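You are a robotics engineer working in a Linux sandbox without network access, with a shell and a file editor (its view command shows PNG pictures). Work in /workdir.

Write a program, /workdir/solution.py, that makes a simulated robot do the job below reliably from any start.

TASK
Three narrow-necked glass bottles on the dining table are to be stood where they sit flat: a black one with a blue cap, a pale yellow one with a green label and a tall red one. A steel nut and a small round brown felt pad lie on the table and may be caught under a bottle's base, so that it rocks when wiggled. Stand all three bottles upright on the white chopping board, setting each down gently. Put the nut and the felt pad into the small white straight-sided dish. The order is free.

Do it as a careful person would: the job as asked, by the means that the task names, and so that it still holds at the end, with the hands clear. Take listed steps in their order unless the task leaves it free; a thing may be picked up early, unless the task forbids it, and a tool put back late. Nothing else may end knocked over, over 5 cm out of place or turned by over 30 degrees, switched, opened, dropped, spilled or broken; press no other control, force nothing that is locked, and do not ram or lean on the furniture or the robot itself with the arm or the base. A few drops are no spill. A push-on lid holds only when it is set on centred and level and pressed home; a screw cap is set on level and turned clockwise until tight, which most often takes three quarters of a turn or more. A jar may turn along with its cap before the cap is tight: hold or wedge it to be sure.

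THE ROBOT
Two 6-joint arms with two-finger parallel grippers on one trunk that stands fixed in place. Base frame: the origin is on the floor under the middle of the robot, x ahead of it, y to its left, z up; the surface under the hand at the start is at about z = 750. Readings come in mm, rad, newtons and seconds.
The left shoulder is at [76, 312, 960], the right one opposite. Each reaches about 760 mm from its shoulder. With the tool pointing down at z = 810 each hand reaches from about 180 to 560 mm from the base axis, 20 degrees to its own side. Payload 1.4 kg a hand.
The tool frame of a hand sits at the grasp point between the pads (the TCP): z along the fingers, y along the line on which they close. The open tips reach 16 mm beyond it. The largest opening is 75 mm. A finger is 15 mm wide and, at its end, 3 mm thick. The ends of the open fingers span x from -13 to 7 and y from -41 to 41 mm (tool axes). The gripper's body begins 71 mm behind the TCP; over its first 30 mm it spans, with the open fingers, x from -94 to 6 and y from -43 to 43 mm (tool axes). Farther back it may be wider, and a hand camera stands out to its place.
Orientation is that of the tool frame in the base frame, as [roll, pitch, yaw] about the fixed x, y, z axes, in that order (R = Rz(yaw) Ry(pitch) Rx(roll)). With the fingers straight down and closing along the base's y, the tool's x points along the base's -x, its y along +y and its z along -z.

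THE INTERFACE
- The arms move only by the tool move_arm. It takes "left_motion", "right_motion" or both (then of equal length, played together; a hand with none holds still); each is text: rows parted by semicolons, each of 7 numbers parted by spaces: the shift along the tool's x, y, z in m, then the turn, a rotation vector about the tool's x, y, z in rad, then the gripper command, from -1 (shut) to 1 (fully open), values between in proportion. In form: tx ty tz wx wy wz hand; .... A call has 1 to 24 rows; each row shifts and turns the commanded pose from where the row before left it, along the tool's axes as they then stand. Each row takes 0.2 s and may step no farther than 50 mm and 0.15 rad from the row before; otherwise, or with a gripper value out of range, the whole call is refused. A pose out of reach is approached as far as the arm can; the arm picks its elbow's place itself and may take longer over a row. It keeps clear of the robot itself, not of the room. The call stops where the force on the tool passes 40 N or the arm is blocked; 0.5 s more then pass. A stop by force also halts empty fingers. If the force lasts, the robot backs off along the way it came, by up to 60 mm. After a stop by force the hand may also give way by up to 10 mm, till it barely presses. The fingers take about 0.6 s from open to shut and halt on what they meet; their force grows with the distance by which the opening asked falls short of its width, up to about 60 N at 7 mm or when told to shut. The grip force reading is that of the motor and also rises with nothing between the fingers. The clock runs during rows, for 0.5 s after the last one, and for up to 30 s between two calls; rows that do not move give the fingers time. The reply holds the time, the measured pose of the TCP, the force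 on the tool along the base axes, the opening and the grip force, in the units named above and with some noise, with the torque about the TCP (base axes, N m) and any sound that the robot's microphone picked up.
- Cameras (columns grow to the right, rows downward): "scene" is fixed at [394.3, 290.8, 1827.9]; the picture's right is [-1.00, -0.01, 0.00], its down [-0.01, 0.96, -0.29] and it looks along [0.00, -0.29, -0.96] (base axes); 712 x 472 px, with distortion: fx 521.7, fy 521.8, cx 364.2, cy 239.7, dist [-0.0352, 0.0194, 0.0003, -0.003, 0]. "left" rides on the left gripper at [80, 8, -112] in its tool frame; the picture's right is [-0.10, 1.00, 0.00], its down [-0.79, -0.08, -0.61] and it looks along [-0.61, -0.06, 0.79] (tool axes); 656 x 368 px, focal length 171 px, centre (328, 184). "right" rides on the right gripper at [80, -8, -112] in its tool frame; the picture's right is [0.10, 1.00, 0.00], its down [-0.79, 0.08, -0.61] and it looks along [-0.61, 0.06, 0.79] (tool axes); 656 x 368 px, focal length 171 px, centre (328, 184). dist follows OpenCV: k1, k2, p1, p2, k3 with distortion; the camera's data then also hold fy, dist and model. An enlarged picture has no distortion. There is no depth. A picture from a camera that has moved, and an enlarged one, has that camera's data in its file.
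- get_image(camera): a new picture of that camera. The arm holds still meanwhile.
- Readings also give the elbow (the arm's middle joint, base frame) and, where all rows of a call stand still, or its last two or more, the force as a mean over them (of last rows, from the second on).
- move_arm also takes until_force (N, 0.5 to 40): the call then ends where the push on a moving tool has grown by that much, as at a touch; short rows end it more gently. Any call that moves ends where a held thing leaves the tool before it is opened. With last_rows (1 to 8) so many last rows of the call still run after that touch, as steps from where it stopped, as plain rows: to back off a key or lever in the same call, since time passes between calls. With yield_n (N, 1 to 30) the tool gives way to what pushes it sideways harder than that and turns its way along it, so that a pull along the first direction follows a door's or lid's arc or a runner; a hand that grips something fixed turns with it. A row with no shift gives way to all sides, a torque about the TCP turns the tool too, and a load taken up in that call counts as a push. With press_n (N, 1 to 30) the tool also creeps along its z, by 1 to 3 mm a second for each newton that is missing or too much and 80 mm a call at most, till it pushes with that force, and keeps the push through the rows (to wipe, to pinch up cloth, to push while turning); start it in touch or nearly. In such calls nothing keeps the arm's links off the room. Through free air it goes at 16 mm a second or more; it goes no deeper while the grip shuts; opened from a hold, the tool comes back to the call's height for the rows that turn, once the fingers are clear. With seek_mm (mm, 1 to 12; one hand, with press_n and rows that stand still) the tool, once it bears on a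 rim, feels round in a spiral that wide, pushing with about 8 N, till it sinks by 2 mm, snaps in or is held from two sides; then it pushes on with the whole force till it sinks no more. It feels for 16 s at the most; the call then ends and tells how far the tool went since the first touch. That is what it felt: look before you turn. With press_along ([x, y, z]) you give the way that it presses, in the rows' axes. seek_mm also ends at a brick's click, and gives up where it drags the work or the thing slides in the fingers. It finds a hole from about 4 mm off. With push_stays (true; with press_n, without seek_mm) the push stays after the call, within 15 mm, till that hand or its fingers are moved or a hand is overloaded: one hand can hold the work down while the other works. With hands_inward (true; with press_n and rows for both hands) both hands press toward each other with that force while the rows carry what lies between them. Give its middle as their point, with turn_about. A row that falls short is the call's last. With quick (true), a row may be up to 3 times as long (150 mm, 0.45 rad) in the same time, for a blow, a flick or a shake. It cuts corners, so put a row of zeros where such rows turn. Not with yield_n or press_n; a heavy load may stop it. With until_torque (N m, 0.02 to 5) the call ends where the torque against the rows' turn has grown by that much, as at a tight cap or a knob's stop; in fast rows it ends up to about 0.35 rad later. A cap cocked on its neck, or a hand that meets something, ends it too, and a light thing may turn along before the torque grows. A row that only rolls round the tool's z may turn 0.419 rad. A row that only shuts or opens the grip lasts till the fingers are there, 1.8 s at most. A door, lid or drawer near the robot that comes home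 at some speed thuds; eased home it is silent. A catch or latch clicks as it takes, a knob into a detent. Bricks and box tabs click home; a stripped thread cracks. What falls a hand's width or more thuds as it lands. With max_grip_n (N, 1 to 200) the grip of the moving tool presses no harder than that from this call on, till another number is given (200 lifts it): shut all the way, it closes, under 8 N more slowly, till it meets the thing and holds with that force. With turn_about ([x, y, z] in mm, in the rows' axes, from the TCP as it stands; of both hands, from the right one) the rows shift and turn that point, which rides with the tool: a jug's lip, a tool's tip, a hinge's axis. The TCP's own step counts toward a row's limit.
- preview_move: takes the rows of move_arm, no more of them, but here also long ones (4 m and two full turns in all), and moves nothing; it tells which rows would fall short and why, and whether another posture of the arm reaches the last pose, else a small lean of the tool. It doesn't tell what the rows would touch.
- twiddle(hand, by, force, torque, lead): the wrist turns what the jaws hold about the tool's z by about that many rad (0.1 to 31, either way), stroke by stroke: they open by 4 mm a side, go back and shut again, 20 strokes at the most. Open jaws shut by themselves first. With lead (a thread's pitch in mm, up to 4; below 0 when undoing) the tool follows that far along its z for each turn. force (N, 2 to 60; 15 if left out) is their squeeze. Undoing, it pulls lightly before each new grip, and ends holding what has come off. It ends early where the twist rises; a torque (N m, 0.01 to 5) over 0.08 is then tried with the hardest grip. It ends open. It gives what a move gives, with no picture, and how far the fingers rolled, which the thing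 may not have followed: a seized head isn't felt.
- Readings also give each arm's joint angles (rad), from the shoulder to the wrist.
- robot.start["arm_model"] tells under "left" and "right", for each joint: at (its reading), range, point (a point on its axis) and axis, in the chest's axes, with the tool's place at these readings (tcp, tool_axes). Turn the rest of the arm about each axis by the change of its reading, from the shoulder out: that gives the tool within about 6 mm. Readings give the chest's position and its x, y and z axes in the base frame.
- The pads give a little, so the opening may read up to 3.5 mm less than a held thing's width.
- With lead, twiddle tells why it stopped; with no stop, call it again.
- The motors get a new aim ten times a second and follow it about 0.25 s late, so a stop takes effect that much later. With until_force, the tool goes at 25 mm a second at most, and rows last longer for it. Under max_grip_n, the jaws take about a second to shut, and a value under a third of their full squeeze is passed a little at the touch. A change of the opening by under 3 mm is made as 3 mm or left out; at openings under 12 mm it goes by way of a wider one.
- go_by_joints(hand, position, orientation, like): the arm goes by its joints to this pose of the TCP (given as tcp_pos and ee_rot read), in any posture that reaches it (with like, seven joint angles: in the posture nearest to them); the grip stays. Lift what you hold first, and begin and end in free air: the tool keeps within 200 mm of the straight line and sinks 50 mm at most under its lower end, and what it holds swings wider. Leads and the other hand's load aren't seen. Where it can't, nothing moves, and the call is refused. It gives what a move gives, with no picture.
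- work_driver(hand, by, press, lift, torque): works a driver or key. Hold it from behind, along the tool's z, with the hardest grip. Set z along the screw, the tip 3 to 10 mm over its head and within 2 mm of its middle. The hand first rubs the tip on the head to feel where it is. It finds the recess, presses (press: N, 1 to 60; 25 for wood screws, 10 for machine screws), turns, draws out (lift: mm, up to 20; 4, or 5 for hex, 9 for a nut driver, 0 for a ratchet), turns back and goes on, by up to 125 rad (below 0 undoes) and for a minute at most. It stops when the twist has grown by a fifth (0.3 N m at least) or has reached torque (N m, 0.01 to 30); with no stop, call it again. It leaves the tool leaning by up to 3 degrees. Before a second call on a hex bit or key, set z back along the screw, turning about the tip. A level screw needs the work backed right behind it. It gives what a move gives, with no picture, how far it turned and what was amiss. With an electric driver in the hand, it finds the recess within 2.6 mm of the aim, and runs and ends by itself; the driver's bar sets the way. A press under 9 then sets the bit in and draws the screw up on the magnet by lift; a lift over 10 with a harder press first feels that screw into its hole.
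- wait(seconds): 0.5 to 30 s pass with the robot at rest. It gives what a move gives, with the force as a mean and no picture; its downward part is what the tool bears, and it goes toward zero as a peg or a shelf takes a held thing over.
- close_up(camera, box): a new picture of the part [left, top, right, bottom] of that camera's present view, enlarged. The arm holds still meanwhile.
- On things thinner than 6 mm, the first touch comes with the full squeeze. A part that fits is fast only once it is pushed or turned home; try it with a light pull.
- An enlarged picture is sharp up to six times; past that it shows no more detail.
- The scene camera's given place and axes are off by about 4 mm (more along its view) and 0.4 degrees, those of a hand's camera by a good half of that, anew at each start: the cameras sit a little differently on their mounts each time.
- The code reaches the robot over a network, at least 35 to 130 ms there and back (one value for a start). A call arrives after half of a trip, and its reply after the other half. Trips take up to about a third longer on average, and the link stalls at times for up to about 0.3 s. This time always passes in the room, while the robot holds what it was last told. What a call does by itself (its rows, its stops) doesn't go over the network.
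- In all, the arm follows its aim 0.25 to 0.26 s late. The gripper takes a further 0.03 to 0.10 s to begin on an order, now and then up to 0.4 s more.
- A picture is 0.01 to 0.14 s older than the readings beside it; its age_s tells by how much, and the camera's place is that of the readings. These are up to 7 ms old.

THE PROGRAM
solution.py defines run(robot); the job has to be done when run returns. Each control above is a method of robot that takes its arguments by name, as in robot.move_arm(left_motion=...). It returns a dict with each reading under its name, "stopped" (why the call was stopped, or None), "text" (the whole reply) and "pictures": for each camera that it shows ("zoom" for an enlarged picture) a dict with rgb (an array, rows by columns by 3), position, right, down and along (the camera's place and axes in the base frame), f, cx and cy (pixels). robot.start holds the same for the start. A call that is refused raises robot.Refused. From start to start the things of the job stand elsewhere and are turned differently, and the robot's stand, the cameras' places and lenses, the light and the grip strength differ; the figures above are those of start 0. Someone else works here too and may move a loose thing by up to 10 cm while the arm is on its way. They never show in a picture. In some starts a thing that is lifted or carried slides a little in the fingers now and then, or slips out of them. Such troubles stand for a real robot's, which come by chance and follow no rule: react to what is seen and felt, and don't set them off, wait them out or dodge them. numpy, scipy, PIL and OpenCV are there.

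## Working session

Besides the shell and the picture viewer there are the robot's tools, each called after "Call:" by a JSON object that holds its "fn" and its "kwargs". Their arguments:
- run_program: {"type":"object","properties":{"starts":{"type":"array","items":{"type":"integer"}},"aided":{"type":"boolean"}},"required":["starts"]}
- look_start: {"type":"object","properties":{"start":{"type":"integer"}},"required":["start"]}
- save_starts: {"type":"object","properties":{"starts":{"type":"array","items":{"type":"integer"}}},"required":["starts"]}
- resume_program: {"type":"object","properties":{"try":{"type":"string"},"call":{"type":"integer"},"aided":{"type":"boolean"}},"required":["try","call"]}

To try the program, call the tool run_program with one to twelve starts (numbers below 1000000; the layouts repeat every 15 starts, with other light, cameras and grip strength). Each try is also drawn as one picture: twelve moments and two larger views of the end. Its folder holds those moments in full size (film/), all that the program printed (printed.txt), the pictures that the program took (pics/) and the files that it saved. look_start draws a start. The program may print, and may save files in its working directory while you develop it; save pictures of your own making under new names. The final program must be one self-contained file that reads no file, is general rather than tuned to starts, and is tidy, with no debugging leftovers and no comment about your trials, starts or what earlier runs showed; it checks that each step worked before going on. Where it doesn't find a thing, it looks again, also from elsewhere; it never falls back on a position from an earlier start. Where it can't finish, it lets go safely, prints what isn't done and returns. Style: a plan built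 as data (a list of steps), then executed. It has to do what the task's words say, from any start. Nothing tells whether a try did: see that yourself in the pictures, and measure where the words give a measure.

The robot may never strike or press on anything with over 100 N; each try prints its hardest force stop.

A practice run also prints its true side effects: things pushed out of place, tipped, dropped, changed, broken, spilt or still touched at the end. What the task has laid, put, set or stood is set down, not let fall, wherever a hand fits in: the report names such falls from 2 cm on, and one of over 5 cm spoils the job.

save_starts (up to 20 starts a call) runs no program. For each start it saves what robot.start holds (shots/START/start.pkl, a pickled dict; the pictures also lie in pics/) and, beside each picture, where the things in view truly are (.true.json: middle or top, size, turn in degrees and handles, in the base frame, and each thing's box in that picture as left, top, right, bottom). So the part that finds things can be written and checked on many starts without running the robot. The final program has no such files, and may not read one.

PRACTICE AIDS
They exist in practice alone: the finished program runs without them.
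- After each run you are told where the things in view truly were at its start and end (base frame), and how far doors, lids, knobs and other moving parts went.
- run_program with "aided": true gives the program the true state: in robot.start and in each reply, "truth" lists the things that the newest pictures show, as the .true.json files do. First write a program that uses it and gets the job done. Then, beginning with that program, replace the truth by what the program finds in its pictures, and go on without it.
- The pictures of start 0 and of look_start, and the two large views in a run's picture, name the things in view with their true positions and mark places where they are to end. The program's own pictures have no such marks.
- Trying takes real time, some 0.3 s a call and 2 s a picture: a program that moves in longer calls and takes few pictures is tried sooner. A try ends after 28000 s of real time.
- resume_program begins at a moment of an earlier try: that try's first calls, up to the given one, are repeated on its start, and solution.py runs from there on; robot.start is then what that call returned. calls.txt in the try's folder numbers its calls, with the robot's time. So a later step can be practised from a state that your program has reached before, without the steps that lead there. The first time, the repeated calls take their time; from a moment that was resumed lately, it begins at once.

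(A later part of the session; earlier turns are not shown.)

Call:
{"fn": "run_program", "kwargs": {"starts": [327,330,331,333,334,336,338,339,340,341,343,344], "aided": true}}

```text
start 327: the program ran to its end; ended at 235 s after 206 calls; force stops 0; side effects: none; picture: runs/026_start327/film.png
truly, at the start (base frame, mm): soy sauce bottle middle [515.0, 223.0, 835.0], turned 150.0 degrees; chopping board middle [590.0, -80.0, 755.0], turned -90.0 degrees; steel nut middle [418.0, 147.0, 753.0], turned 84.0 degrees; ramekin middle [405.0, -11.0, 773.0], turned -66.0 degrees; salad dressing bottle middle [327.0, -260.0, 845.0], turned 73.0 degrees; felt pad middle [303.0, -149.0, 752.0], turned 48.0 degrees; rosehip syrup bottle middle [523.0, 132.0, 875.0], turned 21.0 degrees; used cereal bowl middle [600.0, 350.0, 780.0], turned -90.0 degrees
truly, at the end (base frame, mm): soy sauce bottle middle [550.0, -1.0, 846.0], turned 128.0 degrees; chopping board middle [590.0, -80.0, 755.0], turned -90.0 degrees; steel nut middle [406.0, 0.0, 757.0], turned 24.0 degrees; ramekin middle [406.0, -10.0, 773.0], turned -66.0 degrees; salad dressing bottle middle [548.0, -118.0, 856.0], turned 96.0 degrees; felt pad middle [395.0, -18.0, 756.0], turned 57.0 degrees; rosehip syrup bottle middle [629.0, -50.0, 886.0], turned 10.0 degrees
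Done: the bottles stand on the board, and the nut and the felt pad lie in the dish.

start 330: the program ran to its end; ended at 267 s after 233 calls; force stops 0; side effects: none; picture: runs/026_start330/film.png
truly, at the start (base frame, mm): soy sauce bottle middle [423.0, 269.0, 835.0], turned -45.0 degrees; chopping board middle [582.0, 63.0, 755.0], turned 85.0 degrees; steel nut middle [398.0, -16.0, 753.0], turned 4.0 degrees; ramekin middle [325.0, 73.0, 773.0], turned -121.0 degrees; salad dressing bottle middle [411.0, -239.0, 845.0], turned -138.0 degrees; felt pad middle [506.0, -228.0, 752.0], turned -155.0 degrees; rosehip syrup bottle middle [586.0, 278.0, 875.0], turned 102.0 degrees; used cereal bowl middle [600.0, 400.0, 780.0], turned -90.0 degrees
truly, at the end (base frame, mm): soy sauce bottle middle [545.0, 107.0, 846.0], turned -62.0 degrees; chopping board middle [582.0, 63.0, 755.0], turned 85.0 degrees; steel nut middle [316.0, 88.0, 757.0], turned 73.0 degrees; ramekin middle [325.0, 75.0, 773.0], turned -118.0 degrees; salad dressing bottle middle [527.0, 3.0, 856.0], turned -114.0 degrees; felt pad middle [316.0, 64.0, 756.0], turned -108.0 degrees; rosehip syrup bottle middle [622.0, 52.0, 886.0], turned 80.0 degrees
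nut: the nut is not where it was seen
Done: the bottles stand on the board, and the nut and the felt pad lie in the dish.

start 331: the program ran to its end; ended at 285 s after 250 calls; force stops 0; side effects: none; picture: runs/026_start331/film.png
truly, at the start (base frame, mm): soy sauce bottle middle [414.0, 216.0, 835.0], turned 47.0 degrees; chopping board middle [633.0, 58.0, 755.0], turned 3.0 degrees; steel nut middle [328.0, 60.0, 753.0], turned 49.0 degrees; ramekin middle [312.0, -130.0, 773.0], turned -10.0 degrees; salad dressing bottle middle [330.0, -327.0, 845.0], turned -176.0 degrees; felt pad middle [488.0, -301.0, 752.0], turned -66.0 degrees; rosehip syrup bottle middle [553.0, 230.0, 875.0], turned 31.0 degrees; used cereal bowl middle [600.0, 400.0, 780.0], turned -90.0 degrees
truly, at the end (base frame, mm): soy sauce bottle middle [550.0, 93.0, 846.0], turned 5.0 degrees; chopping board middle [633.0, 58.0, 755.0], turned 3.0 degrees; steel nut middle [322.0, -128.0, 757.0], turned -73.0 degrees; ramekin middle [310.0, -130.0, 773.0], turned -9.0 degrees; salad dressing bottle middle [581.0, 17.0, 856.0], turned -137.0 degrees; felt pad middle [300.0, -137.0, 756.0], turned -31.0 degrees; rosehip syrup bottle middle [645.0, 99.0, 886.0], turned 20.0 degrees
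black bottle: the left hand lost its grip
Done: the bottles stand on the board, and the nut and the felt pad lie in the dish.

start 333: the program ran to its end; ended at 230 s after 206 calls; force stops 0; side effects: none; picture: runs/026_start333/film.png
truly, at the start (base frame, mm): soy sauce bottle middle [389.0, 112.0, 835.0], turned -10.0 degrees; chopping board middle [590.0, 20.0, 755.0], turned -90.0 degrees; steel nut middle [300.0, 114.0, 753.0], turned 23.0 degrees; ramekin middle [381.0, 0.0, 773.0], turned -92.0 degrees; salad dressing bottle middle [506.0, -171.0, 845.0], turned -106.0 degrees; felt pad middle [358.0, -158.0, 752.0], turned -160.0 degrees; rosehip syrup bottle middle [596.0, 283.0, 875.0], turned 117.0 degrees
truly, at the end (base frame, mm): soy sauce bottle middle [553.0, 52.0, 846.0], turned -7.0 degrees; chopping board middle [590.0, 20.0, 755.0], turned -90.0 degrees; steel nut middle [381.0, 14.0, 757.0], turned -64.0 degrees; ramekin middle [382.0, 1.0, 773.0], turned -94.0 degrees; salad dressing bottle middle [594.0, -28.0, 856.0], turned -96.0 degrees; felt pad middle [372.0, -8.0, 756.0], turned -145.0 degrees; rosehip syrup bottle middle [636.0, 103.0, 886.0], turned 100.0 degrees
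Done: the bottles stand on the board, and the nut and the felt pad lie in the dish.

start 334: the program ran to its end; ended at 238 s after 217 calls; force stops 0; side effects: none; picture: runs/026_start334/film.png
truly, at the start (base frame, mm): soy sauce bottle middle [396.0, 112.0, 835.0], turned -47.0 degrees; chopping board middle [590.0, -30.0, 755.0], turned -90.0 degrees; steel nut middle [508.0, 188.0, 753.0], turned -43.0 degrees; ramekin middle [300.0, -60.0, 773.0], turned 66.0 degrees; salad dressing bottle middle [472.0, -316.0, 845.0], turned -125.0 degrees; felt pad middle [285.0, -195.0, 752.0], turned -43.0 degrees; rosehip syrup bottle middle [596.0, 231.0, 875.0], turned 151.0 degrees; used cereal bowl middle [600.0, 400.0, 780.0], turned -90.0 degrees
truly, at the end (base frame, mm): soy sauce bottle middle [546.0, 51.0, 846.0], turned -45.0 degrees; chopping board middle [590.0, -30.0, 755.0], turned -90.0 degrees; steel nut middle [302.0, -49.0, 757.0], turned -153.0 degrees; ramekin middle [301.0, -59.0, 773.0], turned 71.0 degrees; salad dressing bottle middle [549.0, -55.0, 856.0], turned -93.0 degrees; felt pad middle [288.0, -67.0, 756.0], turned 52.0 degrees; rosehip syrup bottle middle [629.0, 2.0, 886.0], turned 131.0 degrees
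felt pad: the felt pad is not where it was seen
Done: the bottles stand on the board, and the nut and the felt pad lie in the dish.

start 336: the program ran to its end; ended at 252 s after 219 calls; force stops 0; side effects: none; picture: runs/026_start336/film.png
truly, at the start (base frame, mm): soy sauce bottle middle [303.0, 114.0, 835.0], turned 169.0 degrees; chopping board middle [575.0, -137.0, 755.0], turned -96.0 degrees; steel nut middle [425.0, 90.0, 753.0], turned -158.0 degrees; ramekin middle [346.0, -26.0, 773.0], turned -130.0 degrees; salad dressing bottle middle [339.0, -297.0, 845.0], turned -144.0 degrees; felt pad middle [369.0, -212.0, 752.0], turned 156.0 degrees; rosehip syrup bottle middle [503.0, 180.0, 875.0], turned -155.0 degrees; used cereal bowl middle [600.0, 400.0, 780.0], turned -90.0 degrees; egg cup middle [600.0, -450.0, 776.0], turned -90.0 degrees
truly, at the end (base frame, mm): soy sauce bottle middle [544.0, -55.0, 846.0], turned 136.0 degrees; chopping board middle [575.0, -137.0, 755.0], turned -96.0 degrees; steel nut middle [346.0, -13.0, 759.0], turned 154.0 degrees; ramekin middle [347.0, -25.0, 773.0], turned -129.0 degrees; salad dressing bottle middle [531.0, -167.0, 856.0], turned -124.0 degrees; felt pad middle [340.0, -31.0, 756.0], turned -145.0 degrees; rosehip syrup bottle middle [620.0, -106.0, 886.0], turned 162.0 degrees
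Done: the bottles stand on the board, and the nut and the felt pad lie in the dish.

start 338: the program ran to its end; ended at 224 s after 205 calls; force stops 0; side effects: none; picture: runs/026_start338/film.png
truly, at the start (base frame, mm): soy sauce bottle middle [301.0, 165.0, 835.0], turned 91.0 degrees; chopping board middle [579.0, 25.0, 755.0], turned -91.0 degrees; steel nut middle [413.0, 296.0, 753.0], turned -90.0 degrees; ramekin middle [353.0, 68.0, 773.0], turned 62.0 degrees; salad dressing bottle middle [369.0, -60.0, 845.0], turned -9.0 degrees; felt pad middle [353.0, -257.0, 752.0], turned 67.0 degrees; rosehip syrup bottle middle [546.0, 246.0, 875.0], turned -99.0 degrees; used cereal bowl middle [600.0, 450.0, 780.0], turned -90.0 degrees
truly, at the end (base frame, mm): soy sauce bottle middle [619.0, 49.0, 846.0], turned 60.0 degrees; chopping board middle [579.0, 25.0, 755.0], turned -91.0 degrees; steel nut middle [353.0, 79.0, 757.0], turned -174.0 degrees; ramekin middle [353.0, 67.0, 773.0], turned 63.0 degrees; salad dressing bottle middle [530.0, -2.0, 856.0], turned 7.0 degrees; felt pad middle [349.0, 57.0, 756.0], turned 107.0 degrees; rosehip syrup bottle middle [533.0, 90.0, 886.0], turned -117.0 degrees
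Done: the bottles stand on the board, and the nut and the felt pad lie in the dish.

start 339: the program ran to its end; ended at 245 s after 214 calls; force stops 0; side effects: none; picture: runs/026_start339/film.png
truly, at the start (base frame, mm): soy sauce bottle middle [311.0, 90.0, 835.0], turned 6.0 degrees; chopping board middle [576.0, 24.0, 755.0], turned 87.0 degrees; steel nut middle [377.0, 68.0, 753.0], turned 142.0 degrees; ramekin middle [387.0, -82.0, 773.0], turned 131.0 degrees; salad dressing bottle middle [427.0, -306.0, 845.0], turned -125.0 degrees; felt pad middle [306.0, -96.0, 752.0], turned 58.0 degrees; rosehip syrup bottle middle [455.0, 275.0, 875.0], turned 24.0 degrees
truly, at the end (base frame, mm): soy sauce bottle middle [621.0, -8.0, 846.0], turned -24.0 degrees; chopping board middle [576.0, 24.0, 755.0], turned 87.0 degrees; steel nut middle [389.0, -96.0, 759.0], turned 96.0 degrees; ramekin middle [387.0, -82.0, 773.0], turned 130.0 degrees; salad dressing bottle middle [538.0, -62.0, 856.0], turned -97.0 degrees; felt pad middle [382.0, -80.0, 756.0], turned 158.0 degrees; rosehip syrup bottle middle [533.0, 47.0, 886.0], turned 0.0 degrees
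Done: the bottles stand on the board, and the nut and the felt pad lie in the dish.

start 340: the program did not end by itself; ended at 150 s after 125 calls; force stops 0; side effects: soy sauce bottle tipped; soy sauce bottle was dropped, not set down; soy sauce bottle was let fall 7 cm into its place; picture: runs/026_start340/film.png
truly, at the start (base frame, mm): soy sauce bottle middle [442.0, 110.0, 835.0], turned 25.0 degrees; chopping board middle [590.0, 20.0, 755.0], turned -90.0 degrees; steel nut middle [340.0, 116.0, 753.0], turned 70.0 degrees; ramekin middle [425.0, -88.0, 773.0], turned 71.0 degrees; salad dressing bottle middle [297.0, -215.0, 845.0], turned -123.0 degrees; felt pad middle [450.0, -256.0, 752.0], turned -94.0 degrees; rosehip syrup bottle middle [717.0, 272.0, 875.0], turned -41.0 degrees; used cereal bowl middle [600.0, 450.0, 780.0], turned -90.0 degrees
truly, at the end (base frame, mm): soy sauce bottle middle [346.0, 89.0, 773.0], turned 101.0 degrees; chopping board middle [590.0, 20.0, 755.0], turned -90.0 degrees; steel nut middle [340.0, 116.0, 753.0], turned 70.0 degrees; ramekin middle [425.0, -88.0, 773.0], turned 71.0 degrees; salad dressing bottle middle [581.0, -29.0, 856.0], turned -75.0 degrees; felt pad middle [450.0, -256.0, 752.0], turned -94.0 degrees; rosehip syrup bottle middle [717.0, 272.0, 875.0], turned -41.0 degrees; egg cup middle [600.0, -400.0, 776.0], turned -90.0 degrees
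black bottle: the left hand lost its grip

start 341: the program ran to its end; ended at 309 s after 268 calls; force stops 0; side effects: none; picture: runs/026_start341/film.png
truly, at the start (base frame, mm): soy sauce bottle middle [467.0, 206.0, 835.0], turned 153.0 degrees; chopping board middle [629.0, -37.0, 755.0], turned -98.0 degrees; steel nut middle [457.0, -62.0, 753.0], turned -90.0 degrees; ramekin middle [383.0, -42.0, 773.0], turned 69.0 degrees; salad dressing bottle middle [326.0, -307.0, 845.0], turned -74.0 degrees; felt pad middle [530.0, -255.0, 752.0], turned 119.0 degrees; rosehip syrup bottle middle [663.0, 194.0, 875.0], turned 70.0 degrees; used cereal bowl middle [600.0, 350.0, 780.0], turned -90.0 degrees
truly, at the end (base frame, mm): soy sauce bottle middle [602.0, 47.0, 846.0], turned 144.0 degrees; chopping board middle [629.0, -37.0, 755.0], turned -98.0 degrees; steel nut middle [377.0, -26.0, 757.0], turned -153.0 degrees; ramekin middle [385.0, -39.0, 773.0], turned 70.0 degrees; salad dressing bottle middle [580.0, -61.0, 856.0], turned -43.0 degrees; felt pad middle [376.0, -50.0, 756.0], turned 164.0 degrees; rosehip syrup bottle middle [672.0, -9.0, 886.0], turned 69.0 degrees
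black bottle: the right hand lost its grip
felt pad: the felt pad is not where it was seen
Done: the bottles stand on the board, and the nut and the felt pad lie in the dish.

start 343: the program ran to its end; ended at 241 s after 215 calls; force stops 0; side effects: none; picture: runs/026_start343/film.png
truly, at the start (base frame, mm): soy sauce bottle middle [354.0, 91.0, 835.0], turned 149.0 degrees; chopping board middle [619.0, 1.0, 755.0], turned 85.0 degrees; steel nut middle [323.0, 16.0, 753.0], turned 35.0 degrees; ramekin middle [339.0, -58.0, 773.0], turned 15.0 degrees; salad dressing bottle middle [347.0, -168.0, 845.0], turned 133.0 degrees; felt pad middle [495.0, -237.0, 752.0], turned 9.0 degrees; rosehip syrup bottle middle [610.0, 239.0, 875.0], turned 39.0 degrees; used cereal bowl middle [600.0, 400.0, 780.0], turned -90.0 degrees
truly, at the end (base frame, mm): soy sauce bottle middle [658.0, -32.0, 846.0], turned 120.0 degrees; chopping board middle [619.0, 1.0, 755.0], turned 85.0 degrees; steel nut middle [336.0, -46.0, 757.0], turned 30.0 degrees; ramekin middle [339.0, -58.0, 773.0], turned 15.0 degrees; salad dressing bottle middle [569.0, -81.0, 856.0], turned 155.0 degrees; felt pad middle [333.0, -65.0, 756.0], turned 42.0 degrees; rosehip syrup bottle middle [585.0, 35.0, 886.0], turned 18.0 degrees
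Done: the bottles stand on the board, and the nut and the felt pad lie in the dish.

start 344: the program ran to its end; ended at 259 s after 218 calls; force stops 0; side effects: none; picture: runs/026_start344/film.png
truly, at the start (base frame, mm): soy sauce bottle middle [321.0, 297.0, 835.0], turned 147.0 degrees; chopping board middle [590.0, 70.0, 755.0], turned -90.0 degrees; steel nut middle [454.0, 174.0, 753.0], turned -46.0 degrees; ramekin middle [338.0, -37.0, 773.0], turned -59.0 degrees; salad dressing bottle middle [338.0, -205.0, 845.0], turned 174.0 degrees; felt pad middle [306.0, -134.0, 752.0], turned 42.0 degrees; rosehip syrup bottle middle [566.0, 275.0, 875.0], turned -99.0 degrees; used cereal bowl middle [600.0, 500.0, 780.0], turned -90.0 degrees
truly, at the end (base frame, mm): soy sauce bottle middle [547.0, 152.0, 846.0], turned 123.0 degrees; chopping board middle [590.0, 70.0, 755.0], turned -90.0 degrees; steel nut middle [338.0, -26.0, 757.0], turned -103.0 degrees; ramekin middle [339.0, -38.0, 773.0], turned -59.0 degrees; salad dressing bottle middle [540.0, 42.0, 856.0], turned -154.0 degrees; felt pad middle [329.0, -46.0, 756.0], turned 142.0 degrees; rosehip syrup bottle middle [630.0, 103.0, 886.0], turned -116.0 degrees
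Done: the bottles stand on the board, and the nut and the felt pad lie in the dish.
```

```bash
cd /workdir; python3 dev/audit.py 026; grep -A40 "== black" runs/026_start340/log.txt | cut -c1-165; cat runs/026_start340/printed.txt; tail -8 runs/026_start340/calls.txt | cut -c1-200
```

```text
start327 
start330 187 nut sma2 s0.24 d22; PRINT nut: the nut is not where it was seen; cost nut 46
start331 STOP 84 stopped in row 5 (left hand): the held thing left the tool; th; PRINT black bottle: the left hand lost its grip
start333 
start334 142 felt sma2 s0.24 d31; PRINT felt pad: the felt pad is not where it was seen
start336 
start338 109 red cap3 s0.95 d20
start339 64 yellow cap2 s0.99 d18; 67 yellow cap3 s1.02 d14; 198 nut rim4 s0.68 d18
start340 66 black cap2 s0.98 d25; STOP 78 stopped in row 6 (left hand): the held thing left the tool; th; PRINT black bottle: the left hand lost its grip; 79 black tilt 95; 80 black tilt 95; SEARCH {'black bottle'}
start341 PRINT black bottle: the right hand lost its grip; 99 yellow sl 6 0.73 f true foot 772; 223 felt sma2 s0.19 d16; PRINT felt pad: the felt pad is not where it was seen
start343 159 felt sma3 s0.69 d14
start344 
== black bottle left [ 30. -25. -26.] [552.  56.] 3
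 63 sight cap 1.02 miss [-1.8 -2.   2.5] rel [-17.7  -2.1  71.5] off [ 11  -1   3 -22  20   7] | [442 110 750 920] t0
 66 sight cap 0.98 miss [-22.5  10.1   0.8] rel [-15.5  -1.5  29. ] off [ 13   3   2 -26  19   7] | [442 110 750 920] t0
 69 sight cap 1.00 miss [ 2.7  0.4 -1.1] rel [-14.6   1.3  -5.3] off [  9  -1   4 -25  20   4] | [442 110 750 920] t0
 70 at        [445.5 115.3 904.4] e [-0.3  1.   0.8] w 0.0 -0.0 op 74.9 | [442 110 750 920] t0
 71 shut      [445.9 115.7 904.5] e [0.1 1.4 0.9] w 0.0 -0.0 op 31.2 | [441 108 750 921] t1
 73 taken     [447.3 115.6 911.6] e [ 1.4 -0.1  2.1] w 4.7 4.7 op 31.2 | [442 108 755 927] t1
 77 sl 0 0.79 foot 771 [445.3 117.8 925.3] e [-0.5  1.4 -1.6] w 4.3 4.3 op 31.2 | [439 111 770 942] t2
   STOP 78 stopped in row 6 (left hand): the held thing left the tool; the commanded pose is now the measured one
PRINT black bottle: the left hand lost its grip
 79 TROUBLE   [529.1  70.2 962.6] e [ 0.  0. -0.] w 0.0 -0.0 op 0.0 | [346  89 733 814] t95
 79 to open   [529.1  70.2 962.6] e [ 0.  0. -0.] w 0.0 -0.0 op 0.0 | [346  89 733 814] t95
 80 opened    [529.   70.1 962.6] e [-0.1 -0.1 -0. ] w 0.0 -0.0 op 74.9 | [346  89 733 814] t95
 81 backed    [463.6 102.  993. ] e [ 0.8  0.1 -1.2] w 0.0 0.1 op 74.9 | [346  89 733 814] t95
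SEARCH {'black bottle'}
      scores boa 0.87 dis 0.91 bot 0.29 bot 0.94 bot 0.98 sma 0.95 sma 0.95 boa 0.52 dis 0.75 bot 0.34 bot 0.21 bot 0.37 sma 0.91 sma 0.91 boa 0.54 dis 0.47 bot 0.33
black bottle: the left hand lost its grip
118 146.7 s move_arm
119 149.9 s move_arm
120 149.9 s get_image
121 150.1 s close_up
122 150.2 s close_up
123 150.2 s close_up
124 150.3 s close_up
125 150.4 s close_up
```

View /workdir/runs/026_start340/film.png

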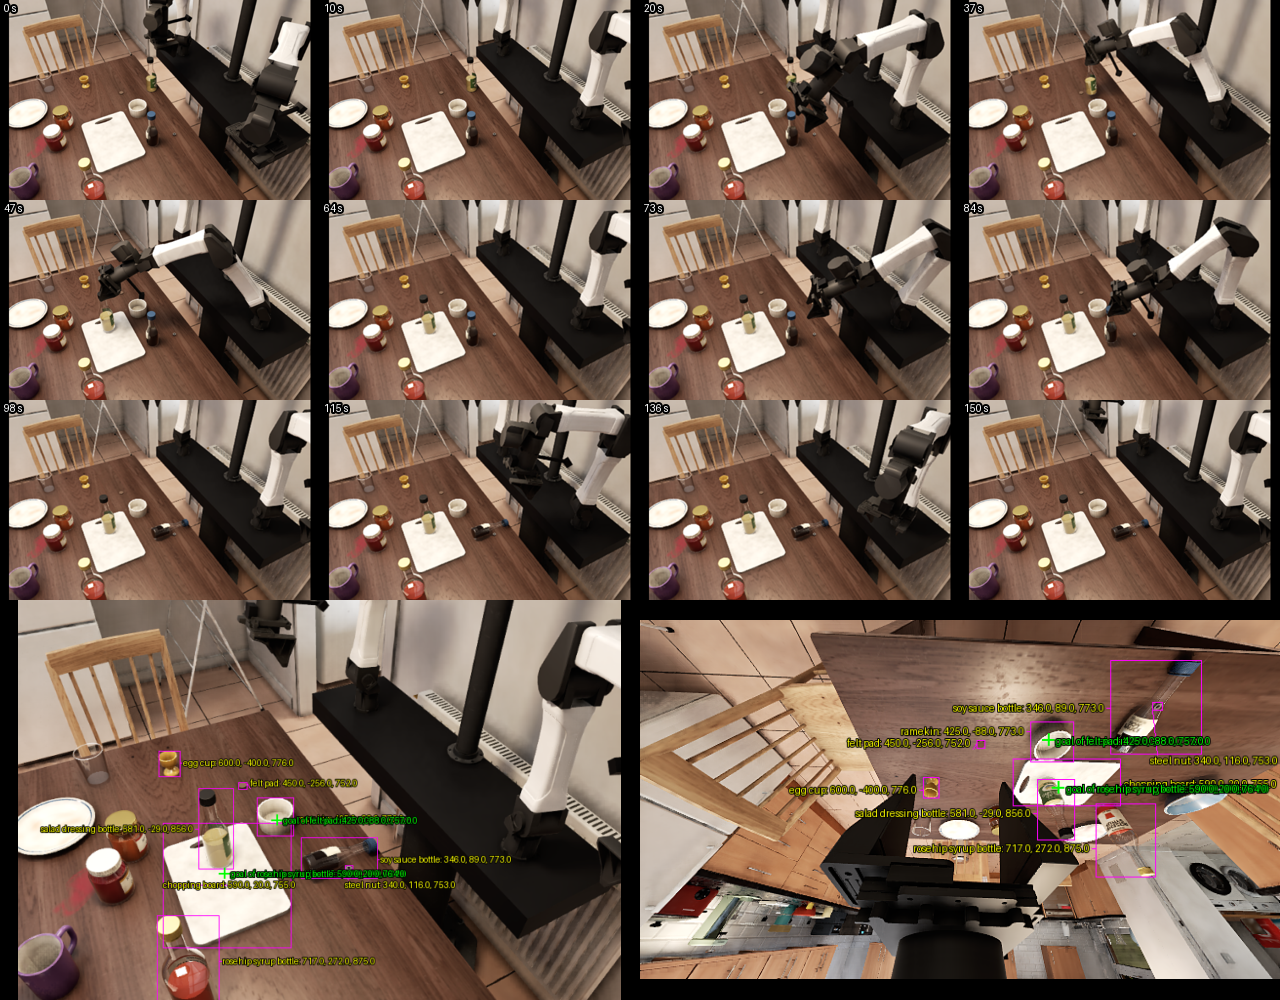

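```bash
cd /workdir; ls; ls src dev; ls runs/026_start340* ; tail -30 runs/026_start340/calls.txt; tail -30 runs/026_start340/printed.txt; wc -l src/*
```

```text
__pycache__
dev
m0.png
m1.png
m2.png
m3.png
pics
runs
shots
solution.py
src
start0
dev:
a1.py
audit.py
base.py
e1.py
e2.py
e3.py
e4.py
ed.py
fit.py
fr.py
good_v1.py
good_v2.py
kin.py
lv.py
manh.py
mk.py
mk.sh
mk3.sh
plans.py
plans2.py
rec.py
t.py
t_aim.py
t_aim2.py
t_arm.py
t_cap.py
t_cap2.py
t_cap3.py
t_cap4.py
t_ekf.py
t_held.py
t_in.py
t_look.py
t_look2.py
t_look3.py
t_scene.py
t_search.py
t_slide.py
t_small.py
t_tw.py
t_tw2.py
truth.py
wrap.py
x_blind.py
x_look.py
x_slide.py

src:
10_head.py
20_kin.py
30_plan.py
40_cam.py
45_match.py
50_find.py
52_camera.py
55_track.py
60_hand.py
70_job.py
calls.txt
film
film.png
log.txt
pics
printed.txt
solution.py
96 106.2 s close_up
97 106.2 s close_up
98 115.4 s move_arm
99 115.5 s get_image
100 115.6 s close_up
101 115.7 s close_up
102 115.7 s close_up
103 115.8 s close_up
104 115.9 s close_up
105 115.9 s close_up
106 125.0 s move_arm
107 125.1 s get_image
108 125.2 s close_up
109 125.3 s close_up
110 125.4 s close_up
111 125.5 s close_up
112 136.2 s move_arm
113 136.2 s get_image
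114 136.4 s close_up
115 136.4 s close_up
116 136.5 s close_up
117 136.6 s close_up
118 146.7 s move_arm
119 149.9 s move_arm
120 149.9 s get_image
121 150.1 s close_up
122 150.2 s close_up
123 150.2 s close_up
124 150.3 s close_up
125 150.4 s close_up
black bottle: the left hand lost its grip
   56 src/10_head.py
  110 src/20_kin.py
  344 src/30_plan.py
   93 src/40_cam.py
   83 src/45_match.py
  169 src/50_find.py
   54 src/52_camera.py
   48 src/55_track.py
  203 src/60_hand.py
  373 src/70_job.py
 1533 total
```

```bash
cd /workdir; cat src/70_job.py
```

```text
# ---------------------------------------------------------------- the job

THINGS = [*BOTTLES, *SMALLS]
LEAST_SCORE = {**dict.fromkeys(BOTTLES, 0.55), "board": 0.42, "dish": 0.7, "nut": 0.83, "felt pad": 0.66}
LEAST_CLOSE_SCORE = {"cap": 0.5, "dish": 0.33, "nut": 0.6, "felt pad": 0.4, "in the dish": 0.4}
LOOKOUT_SWINGS = np.array([0.05, -0.35, -0.75, 0.45])  # of an arm toward its own side
MOST_SLIDE = 11.0  # a bottle that has slid farther than this is held by the edge of its cap only
TRIES, SEARCHES = 8, 4


def recognise(view, white, layout):
    """The layout with all that the view shows at the places where it shows them."""
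    board, score = find_board(view, white)
    if score > LEAST_SCORE["board"] and not same_board(layout.board, board):
        layout = Layout(layout.places, board, layout.clutter)
    for name in ("dish", *THINGS):
        if name in BOTTLES:
            point, score = find_bottle(view, white, BOTTLES[name])
            point = view.on_level(view.project(point), layout.foot_level(point[:2]) + BOTTLES[name].height)
        elif name == "dish":
            point, score = find_dish(view, white)
        else:
            point, score = find_small(view, white, name)
        if score > LEAST_SCORE[name]:
            layout = layout.moved(name, point[:2])
    return layout


def lined_up(view, layout):
    """The view, turned about its camera until the things that it shows lie where the layout has them."""
    seen, turn = recognise(view, table_white(view), Layout()), np.zeros(3)
    pairs = [(seen.top(name), layout.top(name)) for name in seen.places if name in layout.places]
    rays = unit(np.reshape(pairs, (-1, 2, 3)) - view.position)

    def misses(turn, scale):
        return [*np.linalg.norm(rays[:, 0] @ rotation(turn).T - rays[:, 1], axis=1) / scale, *turn / 0.08]

    for scale in (0.04, 0.012):
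        turn = least_squares(misses, turn, loss="cauchy", args=[scale]).x
    turned = copy.copy(view)
    turned.axes = view.axes @ rotation(turn).T
    return turned


class Job:
    """Surveys the table, plans, and carries the steps out."""

    def __init__(self, robot):
        self.hands = {name: Hand(robot, name) for name in ARM_BASE}
        self.scene = SceneCamera(robot)
        self.layout = Layout()
        self.tried, self.searches = [], 0

    # ---- looking

    def missing(self):
        names = {"dish", *THINGS} - self.layout.places.keys()
        return names if self.layout.board else names | {"board"}

    def survey(self):
        """Look at the table.  What is hidden keeps its place unless it was disturbed; for the rest, search."""
        view = self.scene.panorama(self.scene.look())
        white = table_white(view)
        self.layout = recognise(view, white, self.layout)
        self.layout.clutter = find_clutter(view, white, self.layout)
        may_be_covered = set(SMALLS) if any(name in BOTTLES for name in self.to_do()) else set()
        if self.missing() - may_be_covered and self.searches < SEARCHES:
            self.search()

    def search(self):
        """Look for what is missing with the hand cameras, from above the bottles, until two views agree on it."""
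        layouts = []
        for hand in self.hands.values():
            for swing in np.sign(PARK_SWING[hand.name]) * (LOOKOUT_SWINGS + 0.1 * self.searches):
                if self.missing():
                    persist(hand.travel, tucked(swing), self.obstacles())
                    view = lined_up(hand.panorama(hand.look(self.scene.room_yaw)), self.layout)
                    layouts.append(recognise(view, table_white(view), Layout(board=self.layout.board)))
                    for witness in layouts[:-1]:
                        self.layout = self.layout.filled_from(layouts[-1], witness)
            persist(self.park, hand)
        for layout in layouts:
            self.layout = self.layout.filled_from(layout, layout)
        self.searches += 1

    def sight(self, hand, name, reach, level=True):
        """Look for the hand's target within reach of where it is expected; tells whether it is there."""
        view = hand.look(self.scene.room_yaw if level else None)
        target = hand.target
        if name in BOTTLES:
            view = hand.close_up(view.box_around(target - CAP_HEIGHT / 2 * UP, reach + 25))
            found, kind, depth_noise = find_cap(view, target, BOTTLES[name].cap_colour, reach), "cap", 8
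        elif name == "dish":
            view = hand.close_up(view.box_around(target, reach + DISH_RADIUS))
            found, kind, depth_noise = find_rim(view, target, reach), name, 5
        else:
            view = hand.close_up(view.box_around(target, reach + 15))
            found, kind, depth_noise = find_small_close(view, target, name, reach), name, 8
        if found.score > LEAST_CLOSE_SCORE[kind]:
            hand.observe(found.point, depth_noise)
        return found.score > LEAST_CLOSE_SCORE[kind]

    def insist(self, hand, name, reach, level=True):
        if not self.sight(hand, name, reach, level):
            raise Trouble(f"the {name} is not where it was seen")

    # ---- bottles

    def stand_bottle(self, hand, step):
        """Take a bottle by its cap, carry it low to its spot and set it down."""
        bottle, start = BOTTLES[step.name], self.layout.places[step.name]
        foot = self.layout.foot_level(start)
        self.grip_cap(hand, step, at_height(start, foot + bottle.height))
        start, axes = hand.target[:2], hand.axes
        load = Load(bottle, hand.tcp - at_height(start, foot), axes)
        self.take_weight(hand, bottle)
        _, level, path = bottle_path(self.layout, step.name, start, step.spot)
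        feet = at_height(along_path(path, 20), level)
        turns = carry_yaws(step.hand, feet, step.pick_yaw, step.place_yaw) - step.pick_yaw
        self.carry(hand, load, feet, turns)
        if self.spot_is_gone(step):
            self.carry(hand, load, feet[::-1], turns[::-1])
            raise Trouble("the board has been moved")
        self.set_down(hand, load, at_height(step.spot, TABLE + BOARD_HEIGHT), turns[-1])
        hand.go(hand.tcp - BOTTLE_VIEW * hand.axes[:, 2], hand.axes, 80)
        hand.estimate.expect(at_height(step.spot, TABLE + BOARD_HEIGHT + bottle.height), (6, 6, 1))
        return hand.target[:2] if self.sight(hand, step.name, 25) else None

    def spot_is_gone(self, step):
        """Whether the board has been moved so far that the bottle would not stand on it."""
        view = self.scene.look()
        board, score = find_board(view, table_white(view))
        shift = board.centre - self.layout.board.centre
        return (score > LEAST_SCORE["board"] and np.linalg.norm(shift) > 20
                and self.layout.board_margin(step.spot - shift) < BOTTLES[step.name].radius + 3)

    def grip_cap(self, hand, step, top):
        axes = tool_axes(step.pick_yaw, step.pitch)

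        def stand_off(distance):
            return hand.target - GRIP_DEPTH * UP - distance * axes[:, 2]

        hand.estimate.expect(top, (4, 4, 1))
        hand.opening = FULL_OPENING
        hand.travel(joints_for(hand.name, stand_off(BOTTLE_VIEW), axes)[0], self.obstacles())
        self.insist(hand, step.name, 45)
        hand.go(stand_off(BOTTLE_VIEW / 2), axes, 80, 6)
        self.insist(hand, step.name, 18)
        hand.go(stand_off(0), axes, 60, 3)
        if self.sight(hand, step.name, 12) and np.linalg.norm(stand_off(0) - hand.tcp) > 3:
            hand.go(stand_off(0), axes, 40, 3)
        hand.grip(step.name, 2 * CAP_RADIUS - 4, 2 * CAP_RADIUS + 3)

    @staticmethod
    def take_weight(hand, bottle):
        """Pull up a little more each time, until the bottle comes off the table."""
        tcp, axes, pull = hand.tcp, hand.axes, bottle.weight
        for _ in range(8):
            hand.move(tcp + 5 * UP, axes, 40, load=pull)
            if hand.tcp[2] - tcp[2] > 3:
                return hand.learn()
            pull = hand.borne() + 1
        raise Trouble("the bottle does not come off the table")

    def carry(self, hand, load, feet, turns):
        """Take the bottle's foot along a path in short legs, one of which begins just before the board's edge.

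        Before each leg the hand sees how the bottle hangs.  One that has slid far is set down to be gripped anew.
        """
        room = load.bottle.radius + 10
        edge = np.flatnonzero(np.diff(self.layout.off_board(feet[:, :2]) > room))
        stops = sorted({*range(0, len(feet) - 3, 6), *edge, 0, len(feet) - 1})
        hand.go(*load.pose(feet[0], turns[0]), 50, 4)
        for here, there in zip(stops, stops[1:]):
            load.check_slide(hand, hand.look(self.scene.room_yaw))
            if load.slide > MOST_SLIDE and (here == 0 or self.layout.is_flat(feet[here, :2], room)):
                self.set_down(hand, load, at_height(feet[here], self.layout.foot_level(feet[here, :2])), turns[here])
                raise Trouble("the bottle has slid in the fingers")
            hand.go(*load.pose(feet[here:there + 1], turns[here:there + 1]), 100, 5)

    def set_down(self, hand, load, foot, turn):
        """Lower the bottle, hand its weight over slowly, and let go once the hand bears nothing."""
        load.check_slide(hand, hand.look(self.scene.room_yaw))
        hand.go(*load.pose(foot + 8 * UP, turn), 30, 4)
        tcp, axes = load.pose(foot, turn)
        hand.move(tcp, axes, 12)
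        for deeper in (0, 6, 12, 18, 24):
            hand.move(tcp - deeper * UP, axes, 12, load=0.0, load_step=0.4)
            if hand.borne() < 1.2:
                return hand.open(60)
        raise Trouble("the bottle finds no ground")

    # ---- the nut and the pad

    def put_in_dish(self, hand, step):
        """Pinch a small thing off the table and lay it on the floor of the dish."""
        start, dish = self.layout.places[step.name], self.layout.places["dish"]
        self.pinch(hand, step, start)
        cost, points, axes = small_path(self.layout, step, hand.target[:2], dish)
        hand.go(points[0], axes[0], 50)
        if cost < NO_GO:
            hand.go(points, axes, 100)
        else:
            hand.travel(joints_for(hand.name, points[-1], axes[-1])[0], self.obstacles())
        hand.estimate.expect(at_height(dish, TABLE + DISH_HEIGHT), (4, 4, 1))
        if not self.sight(hand, "dish", 35):
            hand.travel(joints_for(hand.name, points[0], axes[0])[0], self.obstacles())
            self.layout = self.layout.without("dish")
            raise Trouble("the dish is not where it was seen")
        self.lay_in(hand, step, axes[-1])
        rim, small = hand.target, SMALLS[step.name]
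        view = hand.close_up(hand.look().box_around(rim - 25 * UP, DISH_RADIUS + 10))
        top = at_height(rim[:2] + step.spot - dish, TABLE + DISH_FLOOR + small.height)
        point, score = find_small_close(view, top, step.name, 15)
        offset = (view.on_level(view.project(point), top[2]) - rim)[:2]
        inside = np.linalg.norm(offset) < DISH_RADIUS - small.radius
        return dish + offset if inside and score > LEAST_CLOSE_SCORE["in the dish"] else None

    def pinch(self, hand, step, start):
        small, axes, level = SMALLS[step.name], tool_axes(step.pick_yaw, step.pick_pitch), self.layout.foot_level(start)

        def over(height):
            return tcp_over(at_height(hand.target, level + height), axes)

        hand.estimate.expect(at_height(start, level + small.height), (4, 4, 0.5))
        hand.opening = SMALL_OPENING
        hand.travel(joints_for(hand.name, over(SMALL_VIEW), axes)[0], self.obstacles())
        self.insist(hand, step.name, 35)
        hand.go(over(16), axes, 80, 3)
        self.insist(hand, step.name, 15, level=False)
        for _ in range(3):
            hand.go(over(10), axes, 40, 2.5)
            self.touch_down(hand, over(0), axes)
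            hand.observe_height(over(0)[2])
            self.sight(hand, step.name, 12, level=False)
            across, along, _ = abs((hand.target - hand.tcp - TIP * hand.axes[:, 2]) * (1, 1, 0) @ axes)
            if across < 3 and along < 7:
                break
        hand.grip(step.name, small.width - 2.5, 2 * small.radius + 2, 20)

    @staticmethod
    def touch_down(hand, tcp, axes):
        """Lower the fingertips until they stop following."""
        hand.move(tcp - 3 * UP, axes, 25)
        for deeper in (8, 13, 18, 23):
            before = hand.tcp[2]
            hand.move(tcp - deeper * UP, axes, 25)
            if before - hand.tcp[2] < 1.2:
                return
        raise Trouble("the fingertips find no ground")

    def lay_in(self, hand, step, axes):
        """Reach down to the floor of the dish, let go there and come up again."""
        def over(height):
            tips = drop_point(hand.target[:2], step.drop_yaw, step.drop_pitch)
            return tcp_over(at_height(tips, TABLE + height), axes)

        for _ in range(3):
            hand.go(over(RIM_PASS - 3), axes, 40, 3)
            hand.move(over(DISH_FLOOR - 2), axes, 40)
            if hand.tcp[2] < over(DISH_FLOOR + 14)[2]:
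                break
            hand.go(over(RIM_PASS), axes, 60)
            self.sight(hand, "dish", 25)
        else:
            hand.move(over(DISH_FLOOR - 2), axes, 40)
        hand.open(hand.held + 7)
        hand.go(over(RIM_PASS + 10), axes, 80)

    # ---- the whole

    def obstacles(self):
        return np.vstack([self.layout.posts(), self.layout.clutter])

    @staticmethod
    def swing_aside(hand):
        """Before anything is known of the table: raise the hand, then swing it out of the fixed camera's way."""
        swings = (hand.joints[0], PARK_SWING[hand.name])
        hand.follow(along_path([hand.joints, *map(tucked, swings)], 0.06)[1:], 200)

    def park(self, hand):
        hand.travel(tucked(PARK_SWING[hand.name]), self.obstacles())

    def back_off(self, hand, step):
        """After trouble: set down what the hand still holds, open it, and draw it away."""
        if hand.holds():
            hand.move(at_height(hand.tcp, hand.grip_height), hand.axes, 20)
            hand.move(at_height(hand.tcp, hand.grip_height), hand.axes, 12, load=0.0, load_step=0.4)
        hand.settle()
        hand.open(FULL_OPENING if step.name in BOTTLES else max(hand.opening, hand.held + 7))
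        away = -BOTTLE_VIEW * hand.axes[:, 2] if step.name in BOTTLES else SMALL_VIEW * UP
        hand.go(hand.tcp + away, hand.axes, 80)

    def execute(self, step):
        """Carry out one step and leave the arm parked.  Only a place that the hand has seen is kept."""
        hand, action = self.hands[step.hand], self.stand_bottle if step.name in BOTTLES else self.put_in_dish
        self.tried.append(step)
        try:
            place = action(hand, step)
        except Trouble as trouble:
            print(f"{step.name}: {trouble}")
            place = None
            persist(self.back_off, hand, step)
        if place is not None:
            self.layout = self.layout.moved(step.name, place)
        persist(self.park, hand)
        if place is None:
            self.layout = self.layout.without(step.name)

    def to_do(self):
        tries = [step.name for step in self.tried]
        return [name for name in THINGS
                if name in self.layout.places and not self.layout.done(name) and tries.count(name) < TRIES]

    def work(self):
        for hand in self.hands.values():
            persist(self.swing_aside, hand)
        self.scene.level()
        self.survey()
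        while plan := make_plan(self.layout, self.to_do(), self.tried):
            for step in plan:
                expected = self.layout.moved(step.name, step.spot)
                self.execute(step)
                self.survey()
                if not (self.layout.done(step.name) and self.layout.agrees_with(expected)):
                    break

    def report(self):
        for name in THINGS:
            where = "on the board" if name in BOTTLES else "in the dish"
            if not self.layout.done(name):
                print(f"Not done: the {name} is not {'seen ' * (name not in self.layout.places)}{where}.")
        if all(map(self.layout.done, THINGS)):
            print("Done: the bottles stand on the board, and the nut and the felt pad lie in the dish.")


def persist(action, *arguments):
    """Do something that gets the arm to safety, again if the arm is stopped on the way."""
    for _ in range(3):
        try:
            return action(*arguments)
        except Trouble as trouble:
            print(trouble)


class Load:
    """A bottle in the hand: where the tool has to be for its foot to be somewhere."""

    def __init__(self, bottle, lever, axes):
        self.bottle, self.lever, self.axes = bottle, lever, axes
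        self.slide = 0.0  # how far the bottle has slid down in the fingers

    def pose(self, foot, turn):
        swing = rotation(np.asarray(turn)[..., None] * UP)
        return foot + swing @ self.lever + self.slide * UP, swing @ self.axes

    def check_slide(self, hand, view):
        """Measure the slide by the cap.  A cap that does not show is taken to have slid far."""
        top = hand.tcp + hand.axes @ self.axes.T @ (self.bottle.height * UP - self.lever)
        view = hand.close_up(view.box_around(top - CAP_HEIGHT * UP, 42))
        point, score = find_cap(view, top - 8 * UP, self.bottle.cap_colour, 20, shaded=True)
        ray, wanted = point - view.position, top - view.position
        slide = wanted[2] - ray[2] * np.linalg.norm(wanted[:2]) / np.linalg.norm(ray[:2])
        self.slide = np.clip(slide, 0, 25) * (slide > 2.5) if score > LEAST_CLOSE_SCORE["cap"] else MOST_SLIDE + 2


def run(robot):
    job = Job(robot)
    try:
        job.work()
    except (Trouble, robot.Refused) as trouble:
        print(trouble)
    job.report()
```

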